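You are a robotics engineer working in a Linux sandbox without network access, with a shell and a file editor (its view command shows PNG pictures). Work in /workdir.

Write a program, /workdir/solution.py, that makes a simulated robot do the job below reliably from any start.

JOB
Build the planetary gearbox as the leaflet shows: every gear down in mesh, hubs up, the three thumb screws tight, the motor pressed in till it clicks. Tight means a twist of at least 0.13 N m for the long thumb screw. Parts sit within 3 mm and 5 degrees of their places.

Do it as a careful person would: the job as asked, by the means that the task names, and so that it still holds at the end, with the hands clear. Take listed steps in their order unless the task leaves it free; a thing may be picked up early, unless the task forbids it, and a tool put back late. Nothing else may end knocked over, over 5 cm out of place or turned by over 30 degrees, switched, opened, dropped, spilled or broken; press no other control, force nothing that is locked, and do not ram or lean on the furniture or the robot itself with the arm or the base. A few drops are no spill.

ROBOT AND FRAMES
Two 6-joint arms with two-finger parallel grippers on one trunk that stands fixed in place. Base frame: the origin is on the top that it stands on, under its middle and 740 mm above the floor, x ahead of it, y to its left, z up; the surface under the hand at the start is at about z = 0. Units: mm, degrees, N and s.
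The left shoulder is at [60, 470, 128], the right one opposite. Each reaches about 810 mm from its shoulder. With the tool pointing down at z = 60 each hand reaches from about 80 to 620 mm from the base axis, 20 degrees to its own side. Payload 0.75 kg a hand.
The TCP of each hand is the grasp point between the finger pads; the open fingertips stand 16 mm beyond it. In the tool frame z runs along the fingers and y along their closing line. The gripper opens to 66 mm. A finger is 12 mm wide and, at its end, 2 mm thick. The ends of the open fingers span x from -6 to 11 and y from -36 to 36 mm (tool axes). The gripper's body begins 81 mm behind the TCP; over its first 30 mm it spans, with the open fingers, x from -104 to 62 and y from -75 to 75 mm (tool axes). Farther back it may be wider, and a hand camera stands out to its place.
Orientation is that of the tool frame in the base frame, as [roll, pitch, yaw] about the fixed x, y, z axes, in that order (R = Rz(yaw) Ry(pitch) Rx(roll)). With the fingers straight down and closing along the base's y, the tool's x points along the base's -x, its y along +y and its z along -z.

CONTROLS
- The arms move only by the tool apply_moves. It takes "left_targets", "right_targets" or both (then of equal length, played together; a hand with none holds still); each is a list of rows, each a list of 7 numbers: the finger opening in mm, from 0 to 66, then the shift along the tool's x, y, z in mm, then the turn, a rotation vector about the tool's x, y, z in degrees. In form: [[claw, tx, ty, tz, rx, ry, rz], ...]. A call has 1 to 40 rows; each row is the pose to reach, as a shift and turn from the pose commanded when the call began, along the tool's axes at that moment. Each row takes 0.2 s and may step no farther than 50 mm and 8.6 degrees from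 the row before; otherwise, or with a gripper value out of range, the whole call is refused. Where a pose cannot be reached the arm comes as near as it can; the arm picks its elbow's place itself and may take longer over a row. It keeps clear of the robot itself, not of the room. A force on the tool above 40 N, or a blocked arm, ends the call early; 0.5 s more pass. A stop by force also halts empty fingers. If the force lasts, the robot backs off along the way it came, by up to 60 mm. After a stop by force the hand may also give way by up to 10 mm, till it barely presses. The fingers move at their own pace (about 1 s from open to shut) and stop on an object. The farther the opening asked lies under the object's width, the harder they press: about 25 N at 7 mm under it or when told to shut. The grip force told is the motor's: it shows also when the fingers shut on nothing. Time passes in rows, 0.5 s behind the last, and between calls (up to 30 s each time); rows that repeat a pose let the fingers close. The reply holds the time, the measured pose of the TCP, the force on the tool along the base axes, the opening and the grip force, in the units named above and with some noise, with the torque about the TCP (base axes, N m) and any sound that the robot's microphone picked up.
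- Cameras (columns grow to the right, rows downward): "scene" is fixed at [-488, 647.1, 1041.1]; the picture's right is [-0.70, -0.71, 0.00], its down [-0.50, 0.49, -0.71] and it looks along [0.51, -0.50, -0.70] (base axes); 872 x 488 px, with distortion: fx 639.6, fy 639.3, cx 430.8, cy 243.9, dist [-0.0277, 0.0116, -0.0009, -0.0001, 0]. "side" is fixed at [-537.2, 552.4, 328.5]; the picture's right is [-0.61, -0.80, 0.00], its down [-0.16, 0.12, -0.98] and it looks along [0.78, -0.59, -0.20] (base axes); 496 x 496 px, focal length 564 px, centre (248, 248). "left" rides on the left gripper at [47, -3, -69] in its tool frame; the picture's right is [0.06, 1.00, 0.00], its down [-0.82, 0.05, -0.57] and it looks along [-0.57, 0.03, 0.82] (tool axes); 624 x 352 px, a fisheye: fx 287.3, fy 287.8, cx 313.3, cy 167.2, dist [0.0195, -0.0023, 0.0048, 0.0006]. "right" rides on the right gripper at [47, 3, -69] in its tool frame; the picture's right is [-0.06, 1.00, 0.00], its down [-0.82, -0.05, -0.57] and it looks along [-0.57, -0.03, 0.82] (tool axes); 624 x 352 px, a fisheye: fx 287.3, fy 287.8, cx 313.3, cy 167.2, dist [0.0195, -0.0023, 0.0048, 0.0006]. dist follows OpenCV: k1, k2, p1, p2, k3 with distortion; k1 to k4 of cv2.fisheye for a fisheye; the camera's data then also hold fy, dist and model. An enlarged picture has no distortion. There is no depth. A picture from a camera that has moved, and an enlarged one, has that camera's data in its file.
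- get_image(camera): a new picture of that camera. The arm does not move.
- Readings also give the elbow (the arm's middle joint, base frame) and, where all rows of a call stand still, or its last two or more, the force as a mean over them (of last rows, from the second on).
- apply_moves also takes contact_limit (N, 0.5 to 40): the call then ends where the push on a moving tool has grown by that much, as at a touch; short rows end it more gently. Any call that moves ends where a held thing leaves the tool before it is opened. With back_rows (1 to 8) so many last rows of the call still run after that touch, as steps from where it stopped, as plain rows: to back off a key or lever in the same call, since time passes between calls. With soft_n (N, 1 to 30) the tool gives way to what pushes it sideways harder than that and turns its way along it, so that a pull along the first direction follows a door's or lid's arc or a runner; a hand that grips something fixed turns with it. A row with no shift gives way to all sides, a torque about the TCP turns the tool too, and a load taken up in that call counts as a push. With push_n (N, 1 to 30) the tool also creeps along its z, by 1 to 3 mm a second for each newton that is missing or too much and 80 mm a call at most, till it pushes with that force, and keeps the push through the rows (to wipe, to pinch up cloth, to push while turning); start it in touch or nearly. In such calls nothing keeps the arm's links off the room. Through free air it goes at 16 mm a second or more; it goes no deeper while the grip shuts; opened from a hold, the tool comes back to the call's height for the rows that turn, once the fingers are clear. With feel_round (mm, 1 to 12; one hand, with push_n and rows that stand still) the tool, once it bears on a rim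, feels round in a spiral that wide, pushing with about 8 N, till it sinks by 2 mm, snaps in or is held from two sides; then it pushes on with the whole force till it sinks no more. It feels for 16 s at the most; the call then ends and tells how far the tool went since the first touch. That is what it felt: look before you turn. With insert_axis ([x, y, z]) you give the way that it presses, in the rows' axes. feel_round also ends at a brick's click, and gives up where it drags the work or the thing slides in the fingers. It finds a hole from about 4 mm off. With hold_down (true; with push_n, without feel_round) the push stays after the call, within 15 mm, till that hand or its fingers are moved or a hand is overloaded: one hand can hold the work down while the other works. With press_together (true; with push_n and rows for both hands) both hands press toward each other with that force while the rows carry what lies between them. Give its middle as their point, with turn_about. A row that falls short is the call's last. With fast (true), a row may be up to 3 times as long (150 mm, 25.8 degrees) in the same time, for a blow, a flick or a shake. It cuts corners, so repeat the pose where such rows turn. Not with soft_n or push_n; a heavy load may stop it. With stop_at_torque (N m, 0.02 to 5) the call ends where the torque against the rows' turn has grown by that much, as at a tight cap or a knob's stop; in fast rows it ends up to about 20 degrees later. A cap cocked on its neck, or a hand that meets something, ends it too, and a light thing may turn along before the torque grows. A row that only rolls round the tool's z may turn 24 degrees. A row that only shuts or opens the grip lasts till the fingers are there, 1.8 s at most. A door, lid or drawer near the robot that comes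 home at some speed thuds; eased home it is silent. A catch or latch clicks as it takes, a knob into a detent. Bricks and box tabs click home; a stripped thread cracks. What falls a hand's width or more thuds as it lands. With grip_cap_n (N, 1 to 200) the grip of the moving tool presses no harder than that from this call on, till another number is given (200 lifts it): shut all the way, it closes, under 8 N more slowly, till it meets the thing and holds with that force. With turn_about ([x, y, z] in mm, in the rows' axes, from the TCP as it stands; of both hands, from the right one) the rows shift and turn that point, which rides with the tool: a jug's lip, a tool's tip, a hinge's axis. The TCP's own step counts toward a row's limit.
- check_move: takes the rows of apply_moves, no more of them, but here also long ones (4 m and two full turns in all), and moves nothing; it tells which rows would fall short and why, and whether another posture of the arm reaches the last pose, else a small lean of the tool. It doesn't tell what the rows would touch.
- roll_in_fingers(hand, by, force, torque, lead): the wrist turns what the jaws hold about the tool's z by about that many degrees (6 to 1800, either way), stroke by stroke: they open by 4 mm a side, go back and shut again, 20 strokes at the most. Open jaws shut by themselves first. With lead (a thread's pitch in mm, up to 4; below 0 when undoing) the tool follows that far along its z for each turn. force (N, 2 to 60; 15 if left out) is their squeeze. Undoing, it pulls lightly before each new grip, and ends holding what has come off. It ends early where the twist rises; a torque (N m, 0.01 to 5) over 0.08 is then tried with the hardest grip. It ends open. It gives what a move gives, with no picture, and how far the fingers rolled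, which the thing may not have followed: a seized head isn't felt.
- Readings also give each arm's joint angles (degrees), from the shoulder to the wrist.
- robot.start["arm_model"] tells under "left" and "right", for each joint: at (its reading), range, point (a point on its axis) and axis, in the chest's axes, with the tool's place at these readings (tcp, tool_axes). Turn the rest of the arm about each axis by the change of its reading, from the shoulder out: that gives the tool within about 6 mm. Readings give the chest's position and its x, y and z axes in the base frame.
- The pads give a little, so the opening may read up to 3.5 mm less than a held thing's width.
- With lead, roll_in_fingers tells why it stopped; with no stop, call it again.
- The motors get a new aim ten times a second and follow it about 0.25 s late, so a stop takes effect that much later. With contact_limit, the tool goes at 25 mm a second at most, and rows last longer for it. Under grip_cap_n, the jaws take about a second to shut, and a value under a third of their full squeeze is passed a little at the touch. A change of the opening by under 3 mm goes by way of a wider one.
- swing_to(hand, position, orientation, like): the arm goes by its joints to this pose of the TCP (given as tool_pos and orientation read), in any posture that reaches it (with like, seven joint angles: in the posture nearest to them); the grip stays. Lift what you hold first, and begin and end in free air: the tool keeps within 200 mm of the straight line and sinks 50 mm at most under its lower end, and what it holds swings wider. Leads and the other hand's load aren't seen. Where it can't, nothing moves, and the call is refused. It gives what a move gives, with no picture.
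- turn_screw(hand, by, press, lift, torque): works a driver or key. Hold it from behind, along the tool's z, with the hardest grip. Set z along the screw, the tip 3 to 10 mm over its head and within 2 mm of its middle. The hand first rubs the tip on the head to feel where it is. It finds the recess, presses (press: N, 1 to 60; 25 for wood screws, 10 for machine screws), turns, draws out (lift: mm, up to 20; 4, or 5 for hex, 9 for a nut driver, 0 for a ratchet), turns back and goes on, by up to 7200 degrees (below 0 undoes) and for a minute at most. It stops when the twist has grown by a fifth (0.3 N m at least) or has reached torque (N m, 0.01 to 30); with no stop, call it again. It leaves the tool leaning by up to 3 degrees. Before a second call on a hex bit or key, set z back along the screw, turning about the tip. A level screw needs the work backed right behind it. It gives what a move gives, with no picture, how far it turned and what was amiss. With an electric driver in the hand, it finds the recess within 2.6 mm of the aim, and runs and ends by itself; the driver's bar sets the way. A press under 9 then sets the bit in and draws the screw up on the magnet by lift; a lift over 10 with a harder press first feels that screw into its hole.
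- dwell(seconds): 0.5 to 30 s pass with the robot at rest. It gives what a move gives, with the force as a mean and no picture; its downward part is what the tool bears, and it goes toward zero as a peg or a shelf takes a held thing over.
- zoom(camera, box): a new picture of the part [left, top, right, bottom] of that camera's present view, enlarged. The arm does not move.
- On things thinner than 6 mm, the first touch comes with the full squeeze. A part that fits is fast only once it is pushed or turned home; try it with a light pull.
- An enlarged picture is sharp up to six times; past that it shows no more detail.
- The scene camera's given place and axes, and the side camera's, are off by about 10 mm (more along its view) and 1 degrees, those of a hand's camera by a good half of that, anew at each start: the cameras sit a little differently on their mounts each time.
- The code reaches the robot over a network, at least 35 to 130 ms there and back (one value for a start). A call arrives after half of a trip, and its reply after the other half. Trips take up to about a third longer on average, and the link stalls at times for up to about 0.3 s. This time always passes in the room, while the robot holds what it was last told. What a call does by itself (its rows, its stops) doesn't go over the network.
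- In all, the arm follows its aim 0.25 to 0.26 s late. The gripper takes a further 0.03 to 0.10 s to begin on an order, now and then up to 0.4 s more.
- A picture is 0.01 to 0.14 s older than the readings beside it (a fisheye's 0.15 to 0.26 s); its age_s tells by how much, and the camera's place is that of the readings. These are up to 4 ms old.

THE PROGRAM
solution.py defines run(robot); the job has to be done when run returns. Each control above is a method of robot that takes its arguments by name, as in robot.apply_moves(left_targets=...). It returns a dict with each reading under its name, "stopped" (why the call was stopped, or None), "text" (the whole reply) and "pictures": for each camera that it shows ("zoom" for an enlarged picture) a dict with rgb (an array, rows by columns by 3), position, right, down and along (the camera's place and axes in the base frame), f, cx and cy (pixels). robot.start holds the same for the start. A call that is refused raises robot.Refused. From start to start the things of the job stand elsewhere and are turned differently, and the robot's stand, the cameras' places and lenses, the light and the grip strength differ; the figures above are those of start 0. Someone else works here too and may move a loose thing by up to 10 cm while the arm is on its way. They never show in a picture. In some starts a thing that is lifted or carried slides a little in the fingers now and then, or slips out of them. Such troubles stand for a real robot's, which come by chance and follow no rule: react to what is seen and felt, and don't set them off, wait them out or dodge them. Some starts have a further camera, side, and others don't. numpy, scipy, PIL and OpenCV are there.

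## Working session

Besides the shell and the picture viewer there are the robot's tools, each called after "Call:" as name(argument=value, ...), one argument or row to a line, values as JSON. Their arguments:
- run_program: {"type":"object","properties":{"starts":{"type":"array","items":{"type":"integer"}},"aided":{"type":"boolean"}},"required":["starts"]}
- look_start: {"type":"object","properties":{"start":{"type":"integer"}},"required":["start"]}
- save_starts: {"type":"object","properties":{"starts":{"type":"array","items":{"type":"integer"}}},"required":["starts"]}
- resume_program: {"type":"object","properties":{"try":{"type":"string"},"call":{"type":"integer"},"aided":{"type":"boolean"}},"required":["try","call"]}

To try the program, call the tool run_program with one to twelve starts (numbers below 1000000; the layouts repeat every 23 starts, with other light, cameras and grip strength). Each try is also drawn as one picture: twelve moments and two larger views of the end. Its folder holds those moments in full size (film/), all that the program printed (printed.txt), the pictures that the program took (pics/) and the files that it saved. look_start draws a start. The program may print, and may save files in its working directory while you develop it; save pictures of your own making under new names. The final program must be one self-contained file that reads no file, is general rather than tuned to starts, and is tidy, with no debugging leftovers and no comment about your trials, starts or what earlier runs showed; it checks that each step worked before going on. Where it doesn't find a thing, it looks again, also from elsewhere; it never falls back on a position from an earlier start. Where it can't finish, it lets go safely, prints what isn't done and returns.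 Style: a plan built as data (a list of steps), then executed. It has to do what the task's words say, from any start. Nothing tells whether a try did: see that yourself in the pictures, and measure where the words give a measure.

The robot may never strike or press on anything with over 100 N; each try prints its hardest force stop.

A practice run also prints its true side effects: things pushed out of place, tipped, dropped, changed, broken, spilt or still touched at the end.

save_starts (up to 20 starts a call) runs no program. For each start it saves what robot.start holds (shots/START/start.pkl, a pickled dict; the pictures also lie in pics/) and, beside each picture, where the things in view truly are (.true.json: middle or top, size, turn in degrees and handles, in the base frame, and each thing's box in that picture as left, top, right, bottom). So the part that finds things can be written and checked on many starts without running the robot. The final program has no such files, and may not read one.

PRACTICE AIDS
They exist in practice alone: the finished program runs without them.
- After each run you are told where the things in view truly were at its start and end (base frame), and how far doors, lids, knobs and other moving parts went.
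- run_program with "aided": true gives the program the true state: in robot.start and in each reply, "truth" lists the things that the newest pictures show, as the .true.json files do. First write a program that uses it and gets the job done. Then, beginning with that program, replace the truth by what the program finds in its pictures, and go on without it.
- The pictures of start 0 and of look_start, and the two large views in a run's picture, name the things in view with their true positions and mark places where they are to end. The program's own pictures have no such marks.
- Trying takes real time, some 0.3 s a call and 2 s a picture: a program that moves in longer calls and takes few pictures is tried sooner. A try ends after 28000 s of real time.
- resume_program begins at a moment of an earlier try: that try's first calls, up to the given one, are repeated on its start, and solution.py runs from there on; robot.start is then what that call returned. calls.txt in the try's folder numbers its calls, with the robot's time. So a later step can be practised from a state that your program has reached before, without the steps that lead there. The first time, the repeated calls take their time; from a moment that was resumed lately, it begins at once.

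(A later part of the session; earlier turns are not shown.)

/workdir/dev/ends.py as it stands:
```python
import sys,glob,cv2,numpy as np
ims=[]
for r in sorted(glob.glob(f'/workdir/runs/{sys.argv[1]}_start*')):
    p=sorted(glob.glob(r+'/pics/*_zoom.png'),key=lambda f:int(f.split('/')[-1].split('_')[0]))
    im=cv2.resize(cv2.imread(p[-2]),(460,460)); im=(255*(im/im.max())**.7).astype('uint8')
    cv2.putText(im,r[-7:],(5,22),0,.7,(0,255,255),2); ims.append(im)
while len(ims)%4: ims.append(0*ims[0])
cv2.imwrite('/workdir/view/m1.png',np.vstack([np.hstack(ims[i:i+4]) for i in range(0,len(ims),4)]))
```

```bash
cd /workdir && md5sum solution.py && wc -l solution.py && python3 dev/ends.py 035; ls runs | tail -15
```

```text
b87a40ae00c73c7d23ea1f60e87af05c  solution.py
2049 solution.py
033_start68
034_start65
034_start68
035_start69
035_start70
035_start71
035_start72
035_start73
035_start74
035_start75
035_start76
035_start77
035_start78
035_start79
035_start80
```

View /workdir/view/m1.png

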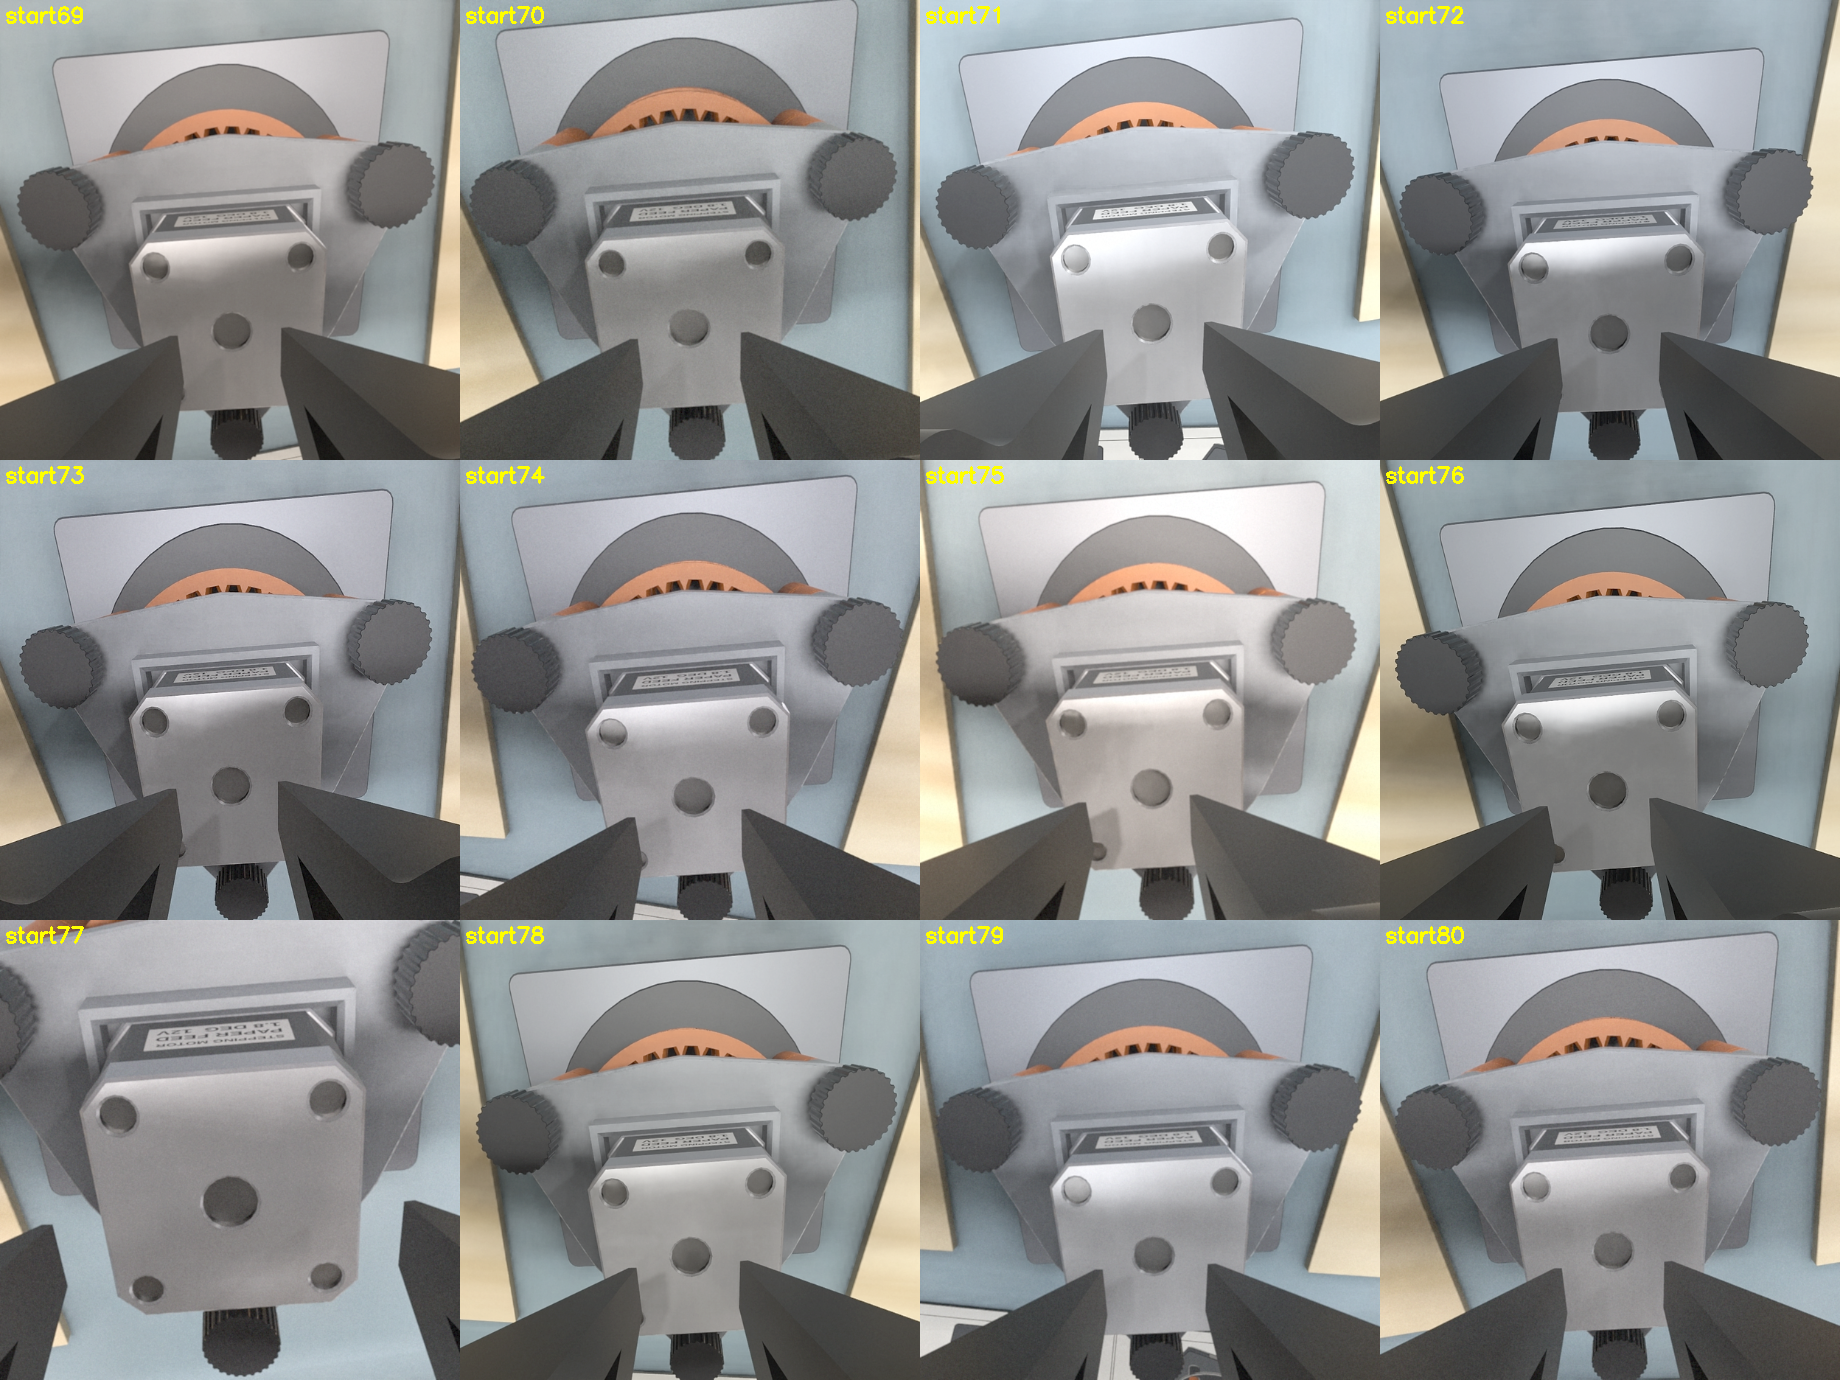

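```bash
cd /workdir && cat dev/ends.py; cat dev/strip.py; ls runs/035_start70; cat runs/035_start70/printed.txt; ls runs/035_start70/pics | wc -l; head -20 runs/035_start70/calls.txt
```

```text
import sys,glob,cv2,numpy as np
ims=[]
for r in sorted(glob.glob(f'/workdir/runs/{sys.argv[1]}_start*')):
    p=sorted(glob.glob(r+'/pics/*_zoom.png'),key=lambda f:int(f.split('/')[-1].split('_')[0]))
    im=cv2.resize(cv2.imread(p[-2]),(460,460)); im=(255*(im/im.max())**.7).astype('uint8')
    cv2.putText(im,r[-7:],(5,22),0,.7,(0,255,255),2); ims.append(im)
while len(ims)%4: ims.append(0*ims[0])
cv2.imwrite('/workdir/view/m1.png',np.vstack([np.hstack(ims[i:i+4]) for i in range(0,len(ims),4)]))
"""strip.py RUN first last size cols: thumbnails of a try's pictures."""
import sys,glob,cv2,numpy as np
a,b,s,c=map(int,sys.argv[2:6]); ims=[]
for f in sorted(glob.glob(f'/workdir/runs/{sys.argv[1]}/pics/*_zoom.png'),key=lambda f:int(f.split('/')[-1].split('_')[0])):
    n=int(f.split('/')[-1].split('_')[0])
    if a<=n<=b:
        im=cv2.resize(cv2.imread(f),(s,s),interpolation=cv2.INTER_AREA); cv2.putText(im,str(n),(2,12),0,.4,(0,0,255),1); ims.append(im)
while len(ims)%c: ims.append(0*ims[0])
cv2.imwrite(sys.argv[6] if len(sys.argv)>6 else '/workdir/view/m1.png',np.vstack([np.hstack(ims[i:i+c]) for i in range(0,len(ims),c)])); print(len(ims))
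calls.txt
film
film.png
pics
printed.txt
solution.py
The gearbox is built.
518
1 1.4 s swing_to
2 3.0 s apply_moves
3 3.1 s zoom
4 4.8 s apply_moves
5 4.9 s zoom
6 7.2 s swing_to
7 9.0 s apply_moves
8 9.1 s zoom
9 10.9 s apply_moves
10 11.0 s zoom
11 16.3 s apply_moves
12 16.4 s zoom
13 20.9 s apply_moves
14 21.0 s zoom
15 26.3 s apply_moves
16 26.4 s zoom
17 32.6 s apply_moves
18 32.7 s zoom
19 38.1 s apply_moves
20 38.2 s zoom
```

```bash
cd /workdir && python3 dev/strip.py 035_start70 55 420 120 16 view/m1.png; python3 dev/strip.py 035_start70 421 820 120 16 view/m2.png; awk '{print $4}' runs/035_start70/calls.txt | sort | uniq -c; grep -v -E 'apply_moves$|zoom$|swing_to$' runs/035_start70/calls.txt | head -40
```

```text
128
128
    432 apply_moves
     66 check_move
      9 swing_to
    255 zoom
71 145.6 s check_move
72 145.7 s check_move
93 175.8 s check_move
94 175.9 s check_move
95 176.0 s check_move
96 176.1 s check_move
97 176.2 s check_move
98 176.3 s check_move
99 176.4 s check_move
100 176.5 s check_move
117 206.8 s check_move
121 216.3 s check_move
124 221.3 s check_move
125 221.4 s check_move
133 236.9 s check_move
134 237.0 s check_move
135 237.2 s check_move
152 261.9 s check_move
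162 285.0 s check_move
166 294.2 s check_move
169 299.1 s check_move
170 299.2 s check_move
171 299.2 s check_move
172 299.3 s check_move
173 299.4 s check_move
174 299.6 s check_move
175 299.6 s check_move
176 299.7 s check_move
199 332.8 s check_move
200 332.9 s check_move
223 370.2 s check_move
224 370.3 s check_move
248 408.1 s check_move
249 408.2 s check_move
272 445.1 s check_move
273 445.2 s check_move
300 493.4 s check_move
301 493.5 s check_move
317 518.4 s check_move
321 533.4 s check_move
```

View /workdir/view/m1.png

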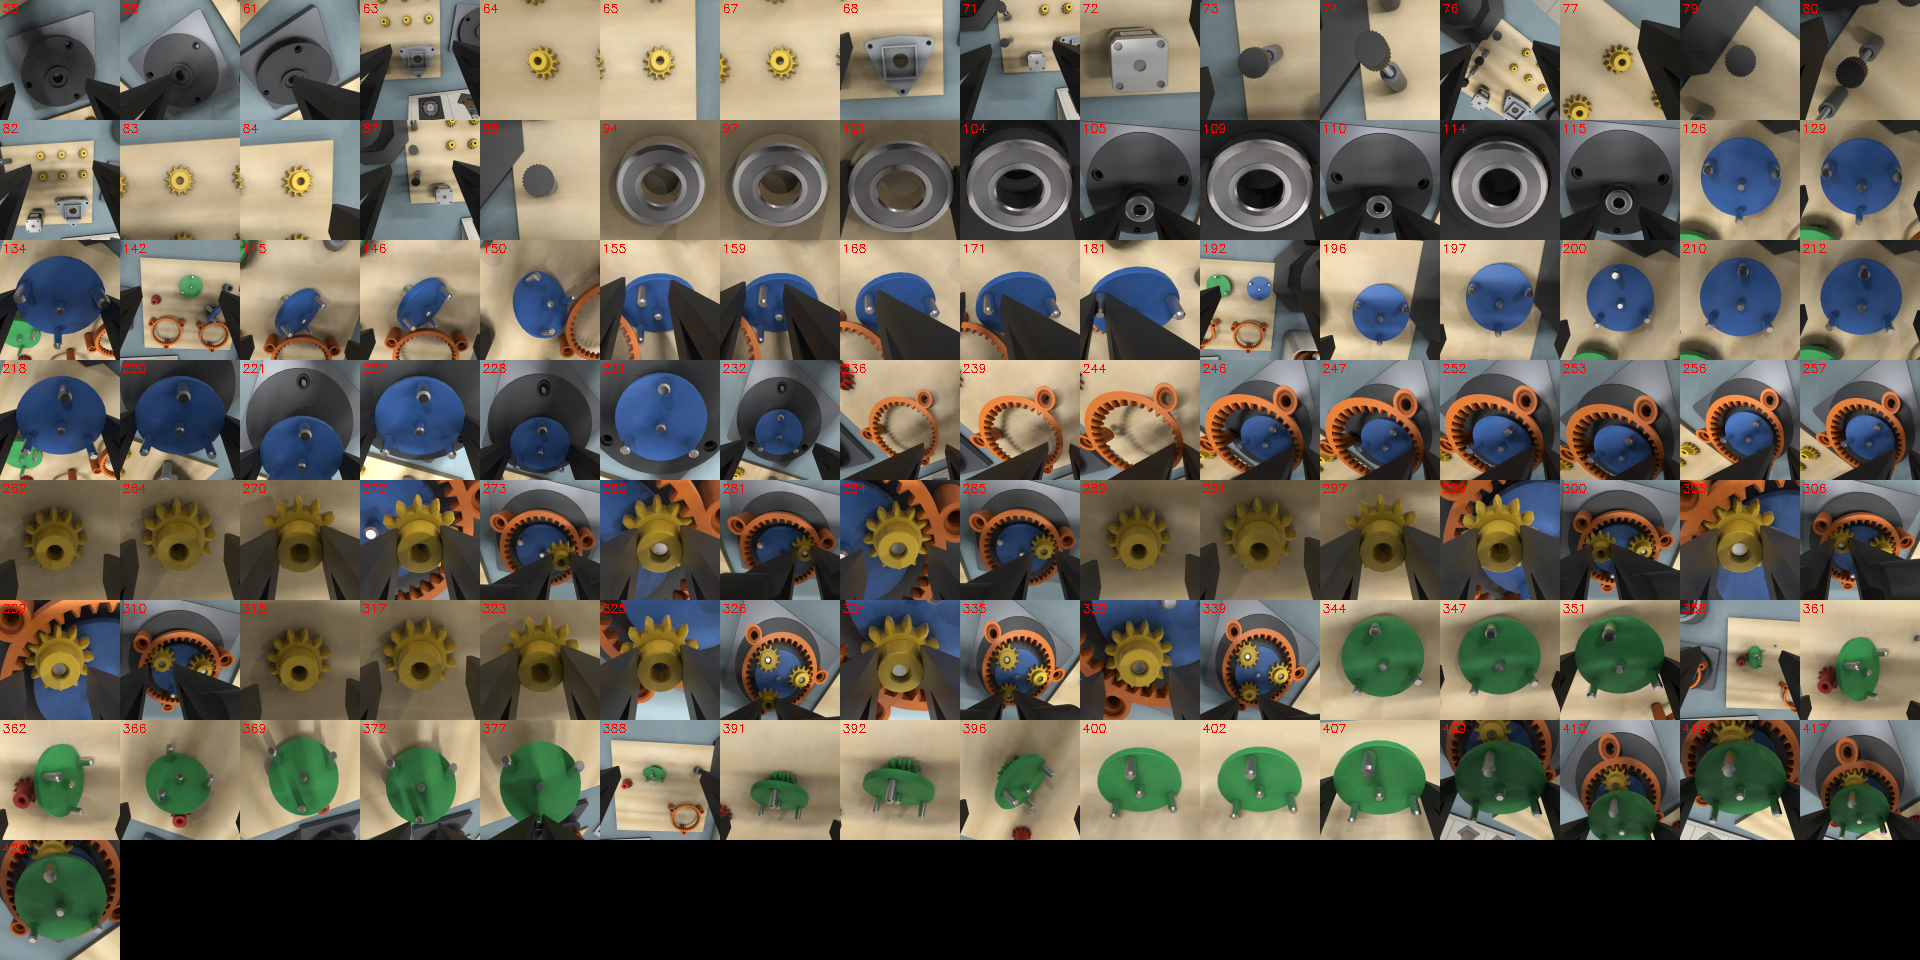

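View /workdir/view/m2.png

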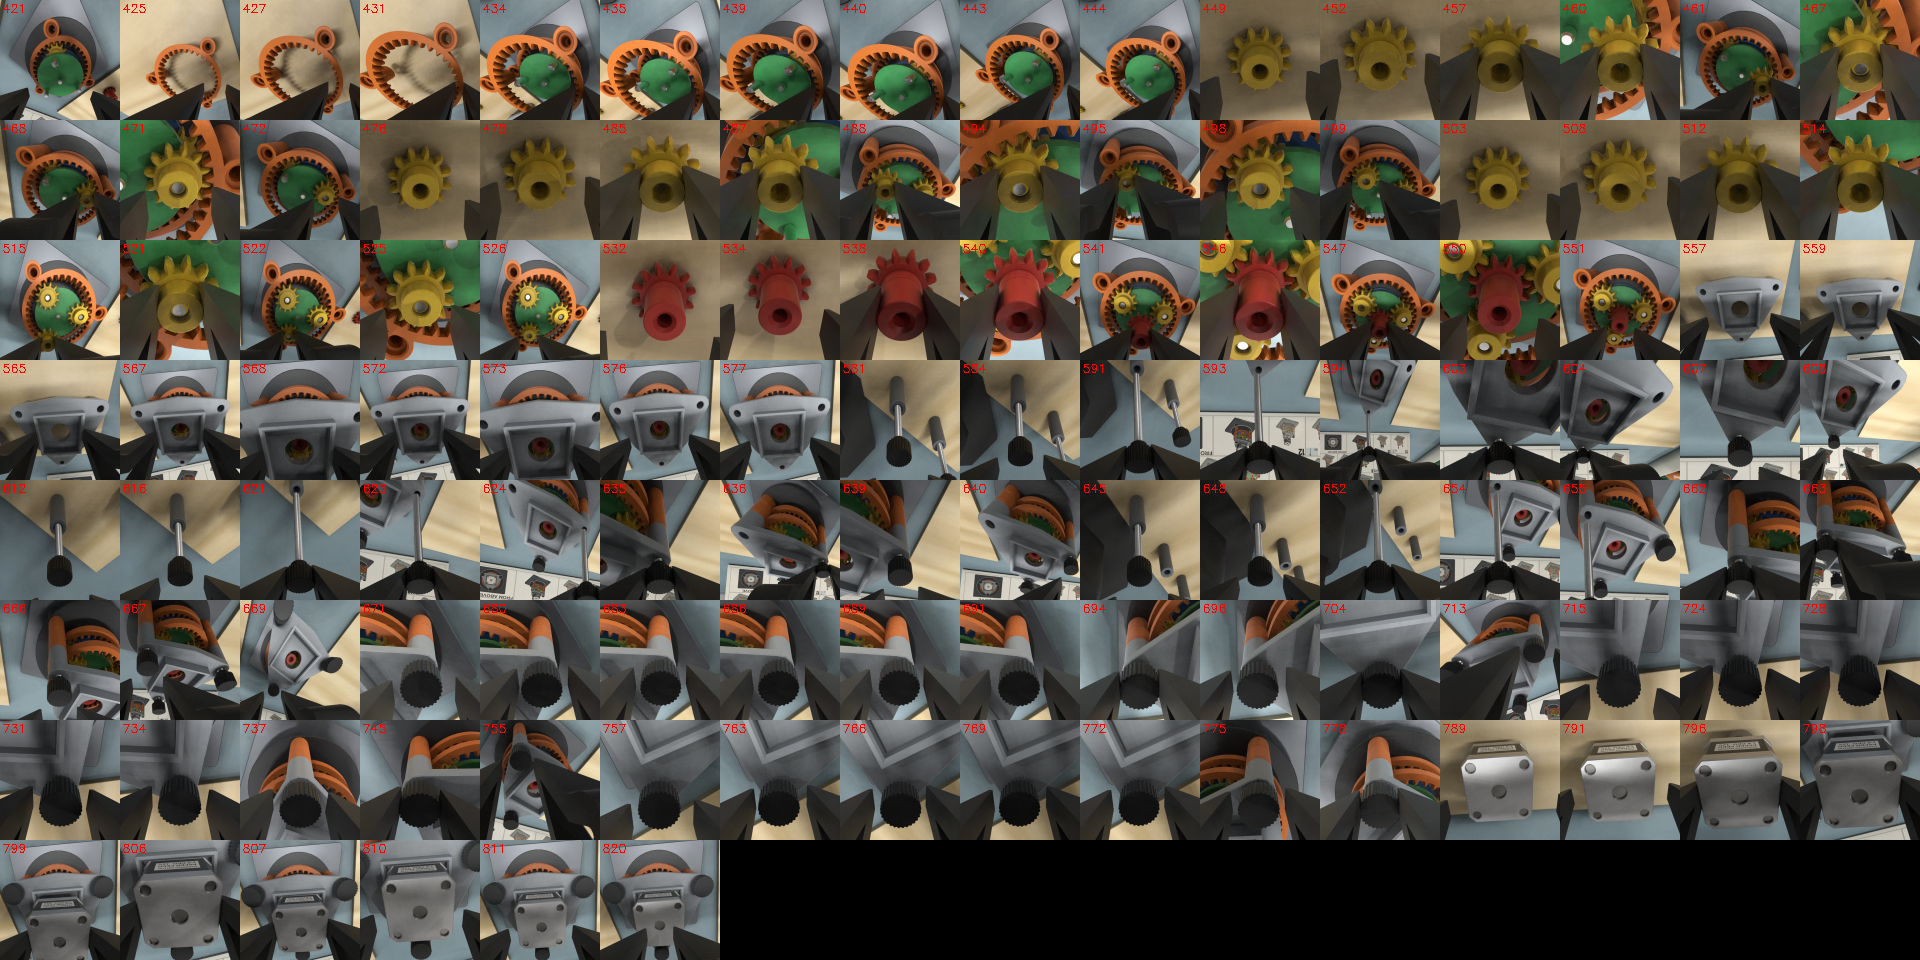

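```bash
cd /workdir && for s in 69 71 72 73 74 75 76 77 78 79 80; do echo -n "$s calls $(wc -l < runs/035_start$s/calls.txt) : "; python3 dev/strip.py 035_start$s 50 900 96 20 view/s$s.png; done
```

```text
69 calls 706 : 240
71 calls 730 : 220
72 calls 662 : 220
73 calls 651 : 220
74 calls 687 : 240
75 calls 660 : 200
76 calls 685 : 220
77 calls 640 : 220
78 calls 607 : 200
79 calls 652 : 220
80 calls 638 : 220
```

View /workdir/view/s69.png

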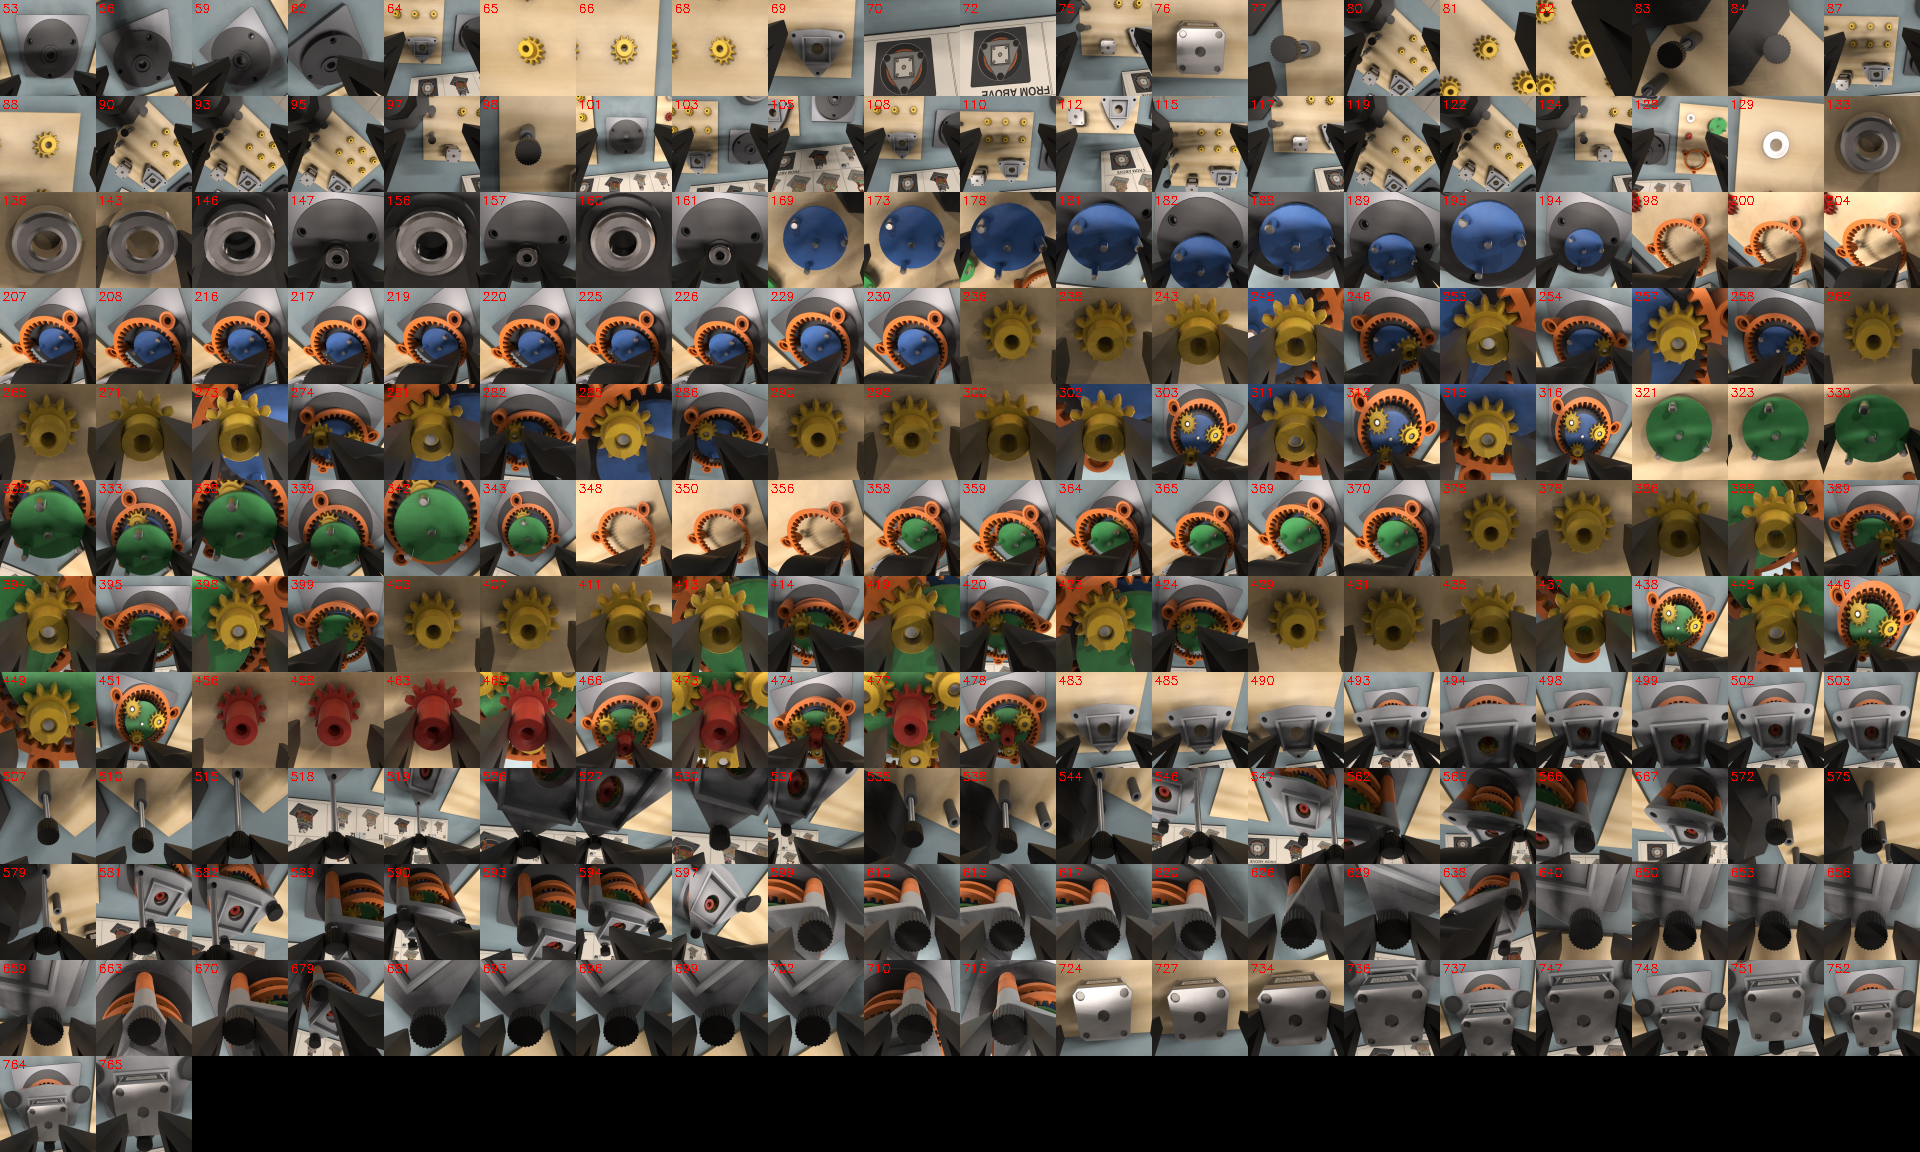

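View /workdir/view/s71.png

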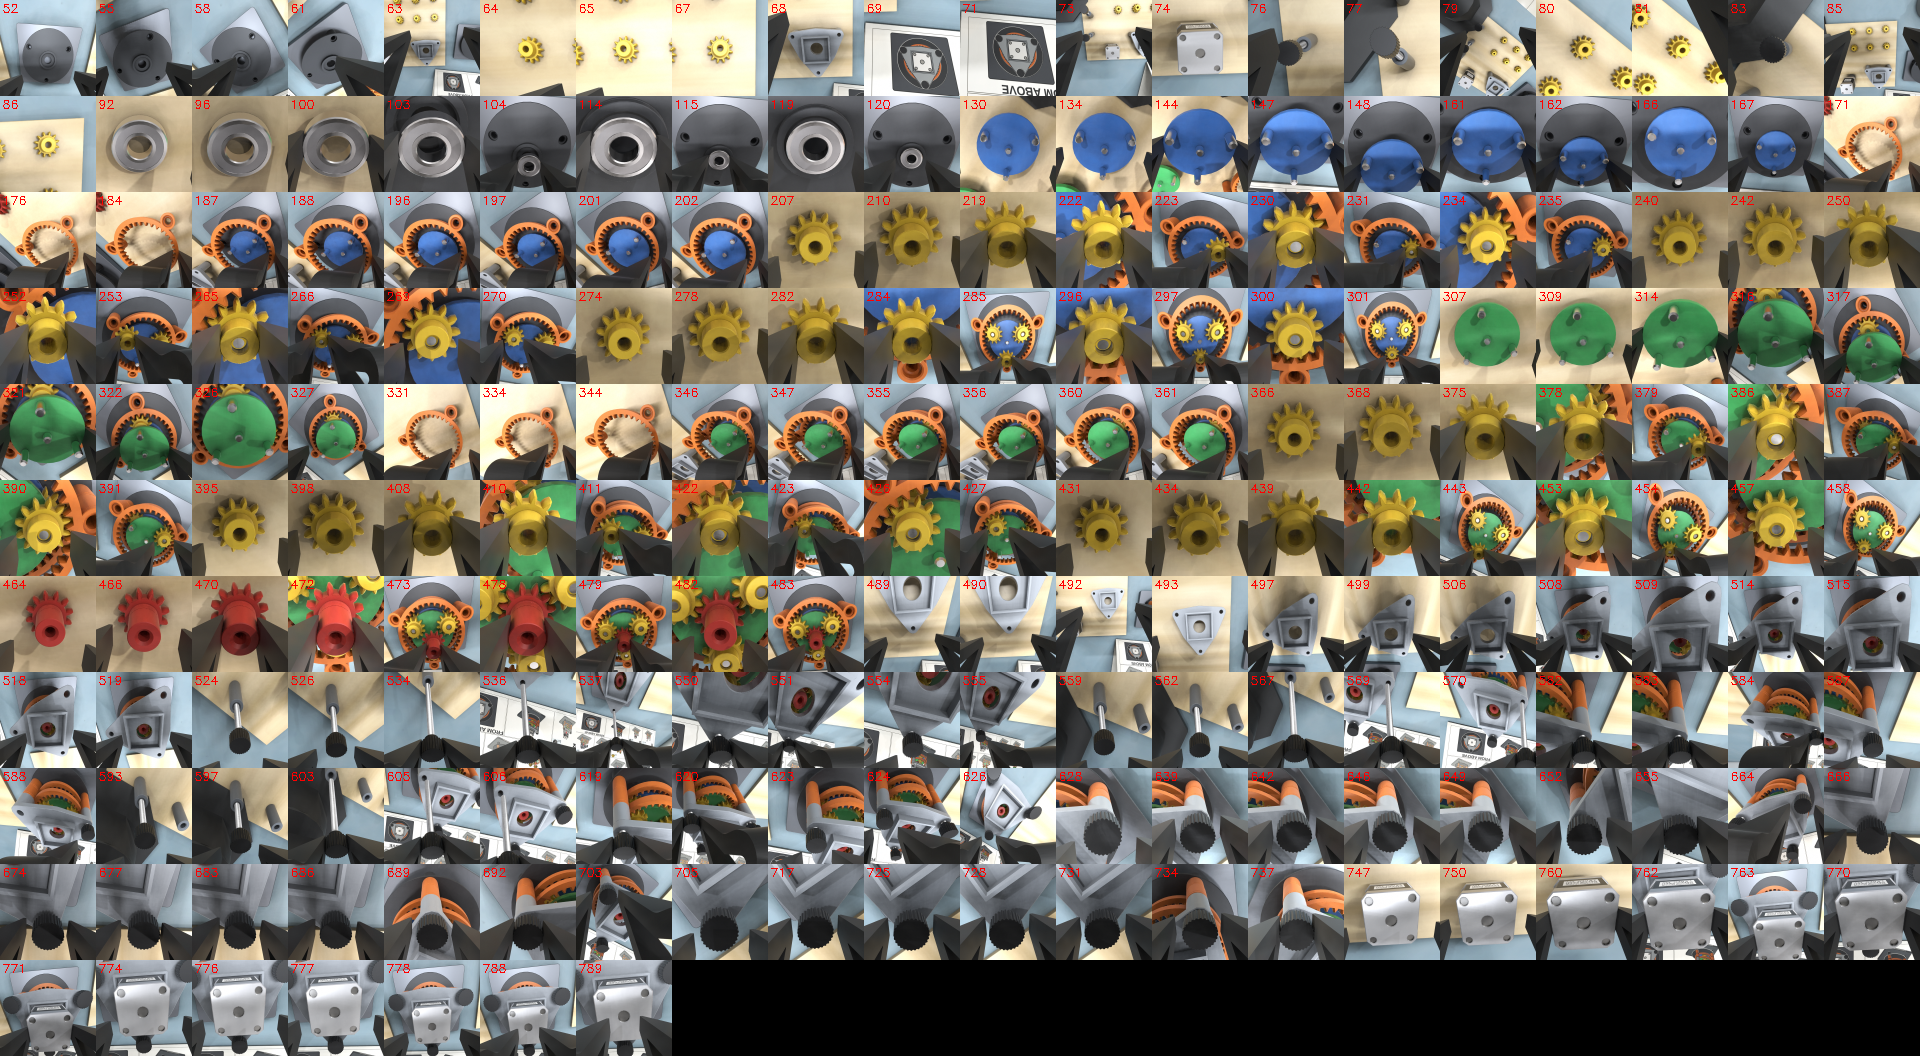

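View /workdir/view/s74.png

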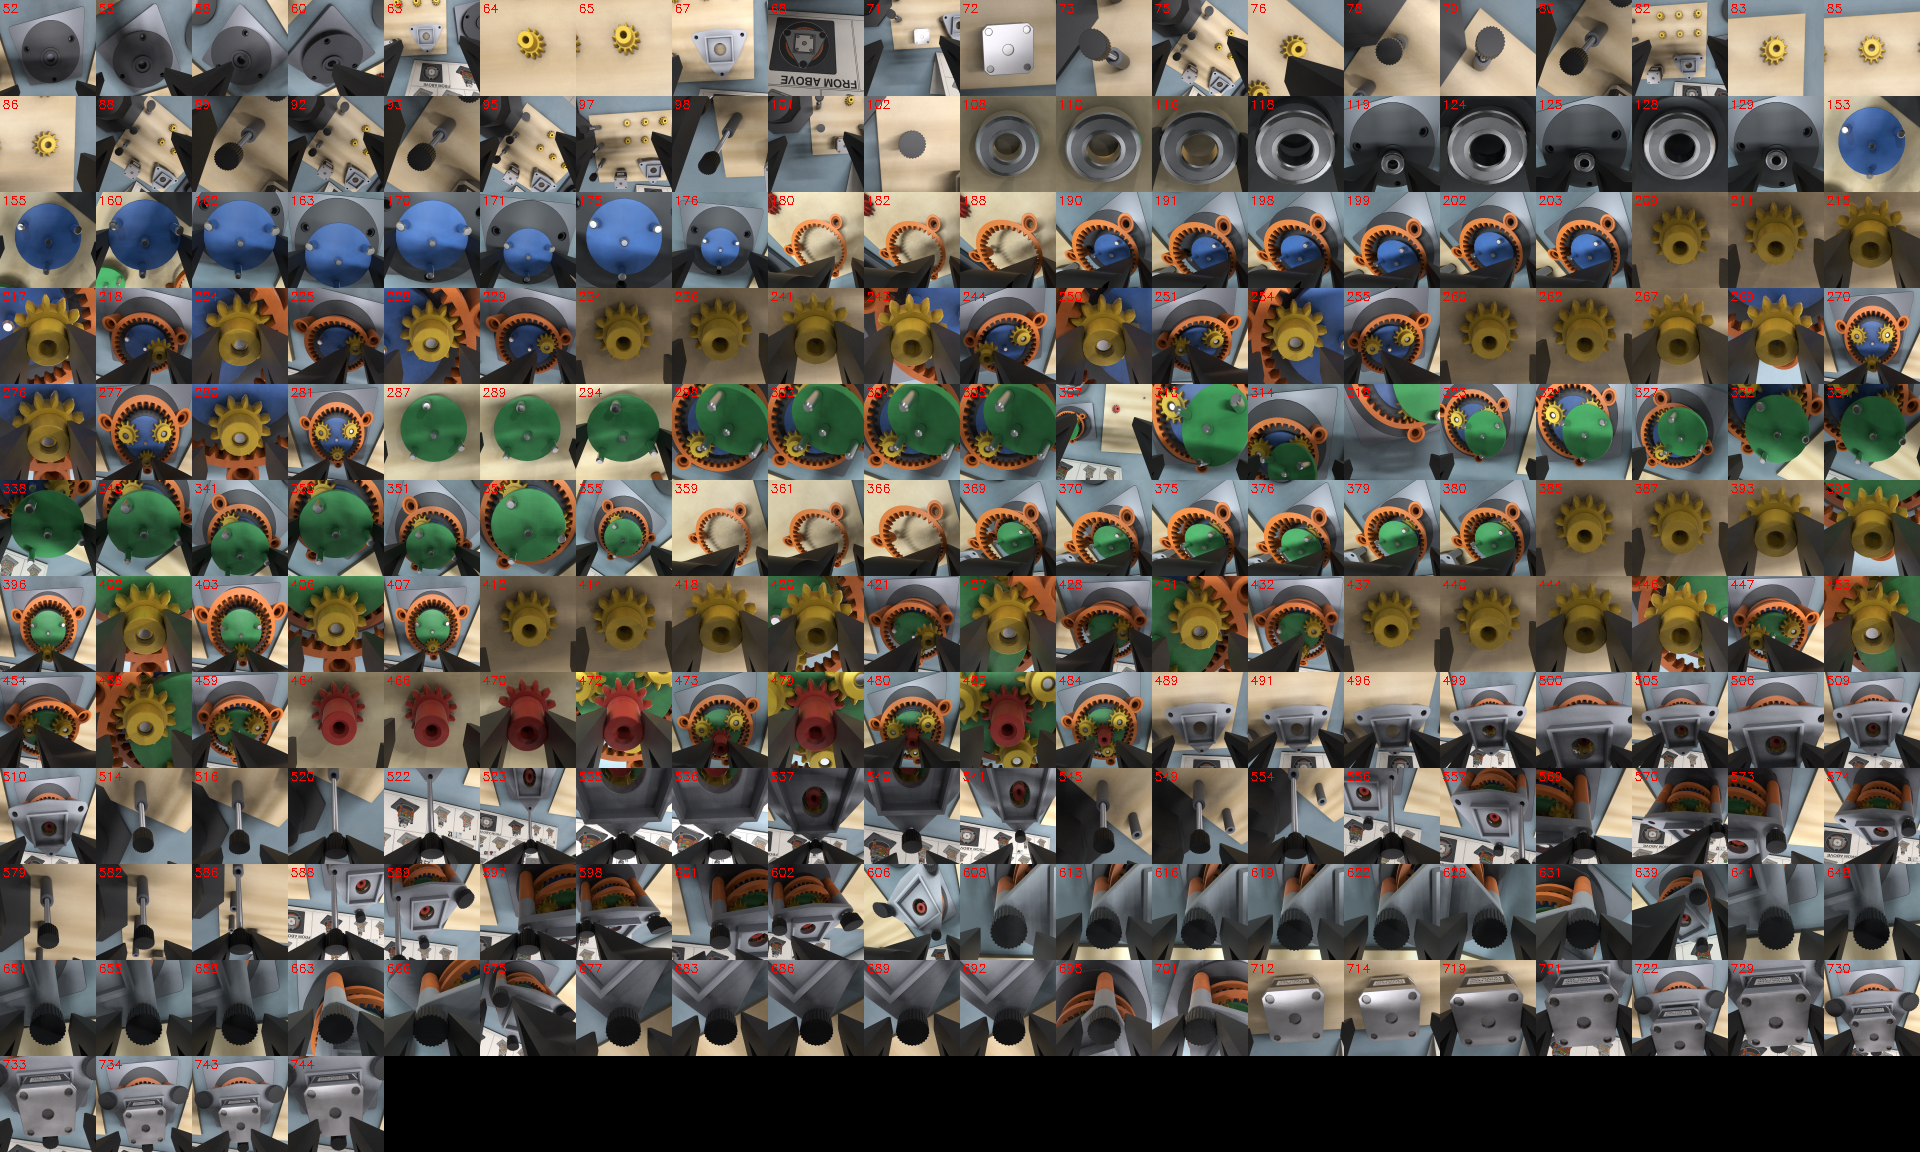

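View /workdir/view/s76.png

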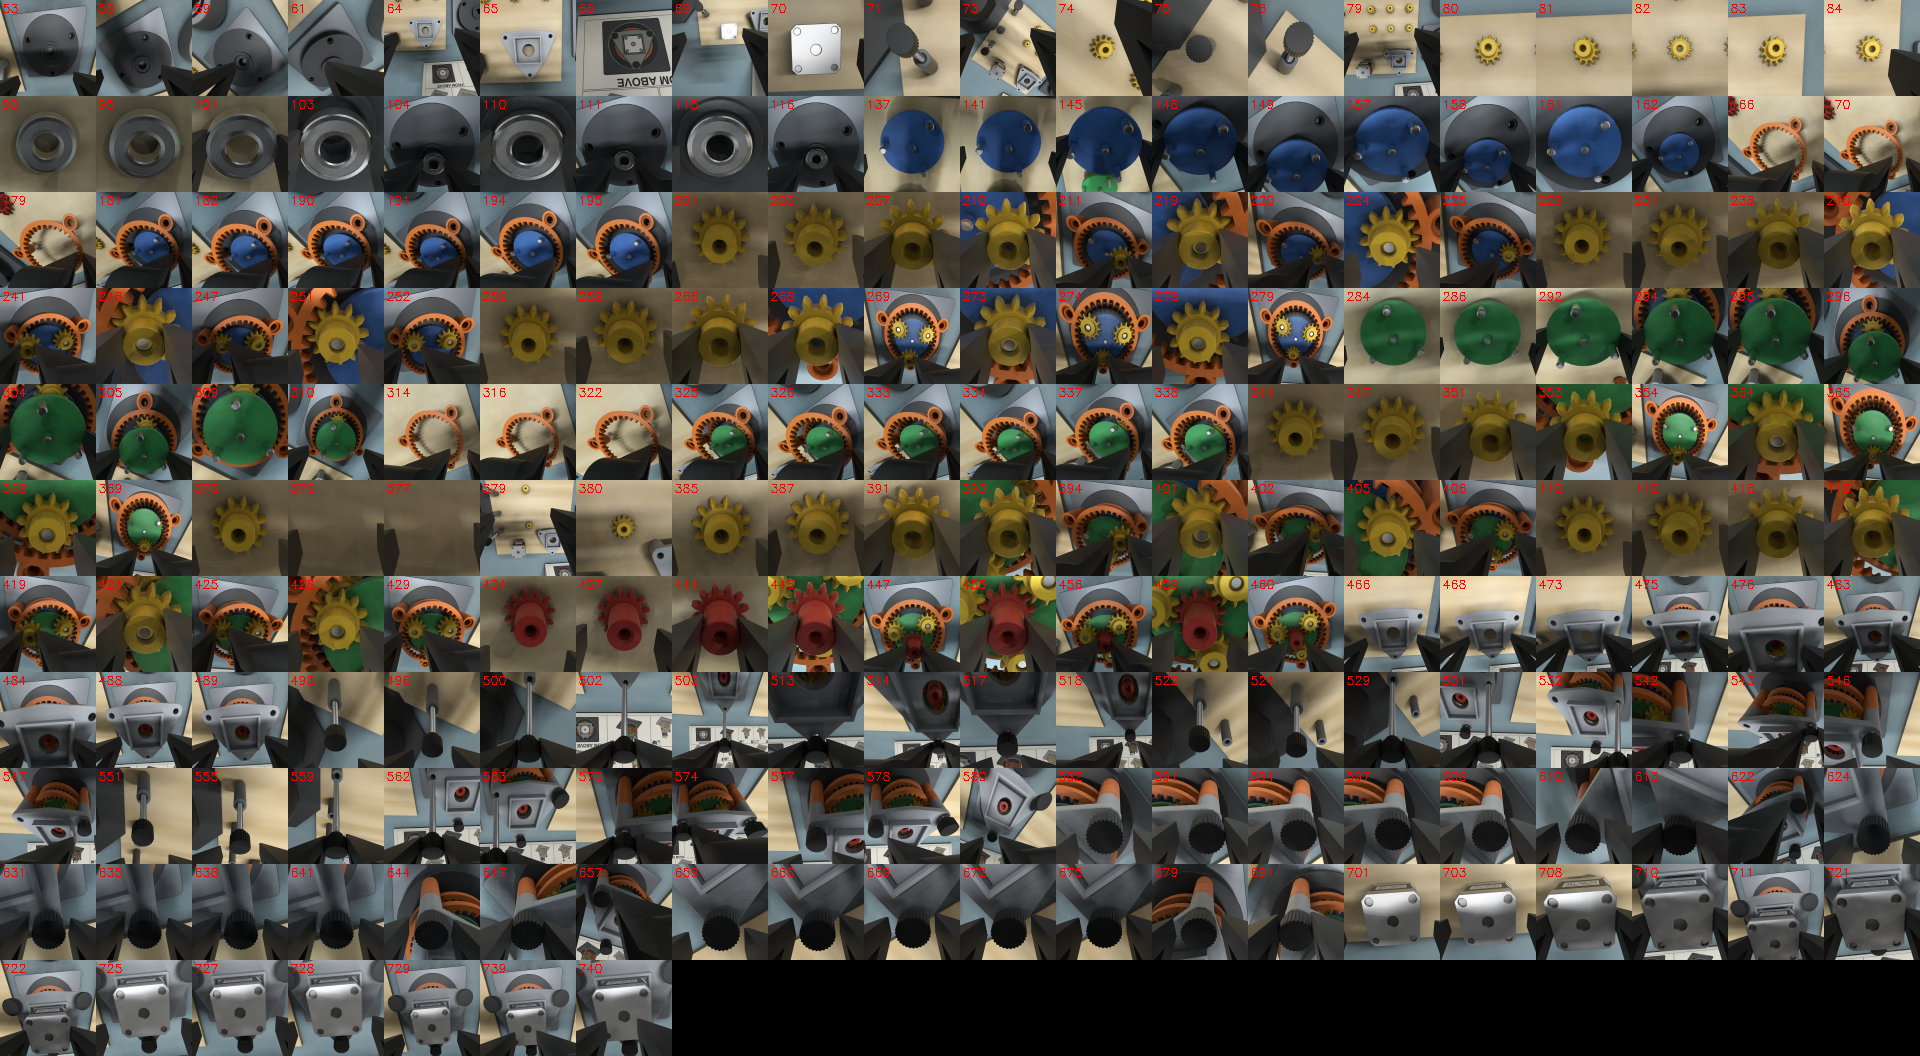

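```bash
cd /workdir && for s in 72 73 75 77 78 79 80; do python3 dev/strip.py 035_start$s 84 900 80 24 view/s$s.png; done; python3 - <<'E'
import cv2,numpy as np
def v(a,o):
    ims=[]
    for s in a:
        im=cv2.imread(f'/workdir/view/s{s}.png'); cv2.putText(im,f'start {s}',(1780,im.shape[0]-10),0,.8,(0,255,255),2); ims.append(im)
    cv2.imwrite(o,np.vstack(ims))
v([72,73],'/workdir/view/m1.png'); v([75,77],'/workdir/view/m2.png'); v([78,79],'/workdir/view/m3.png'); v([80],'/workdir/view/m4.png')
E
```

```text
192
192
192
192
192
192
192
```

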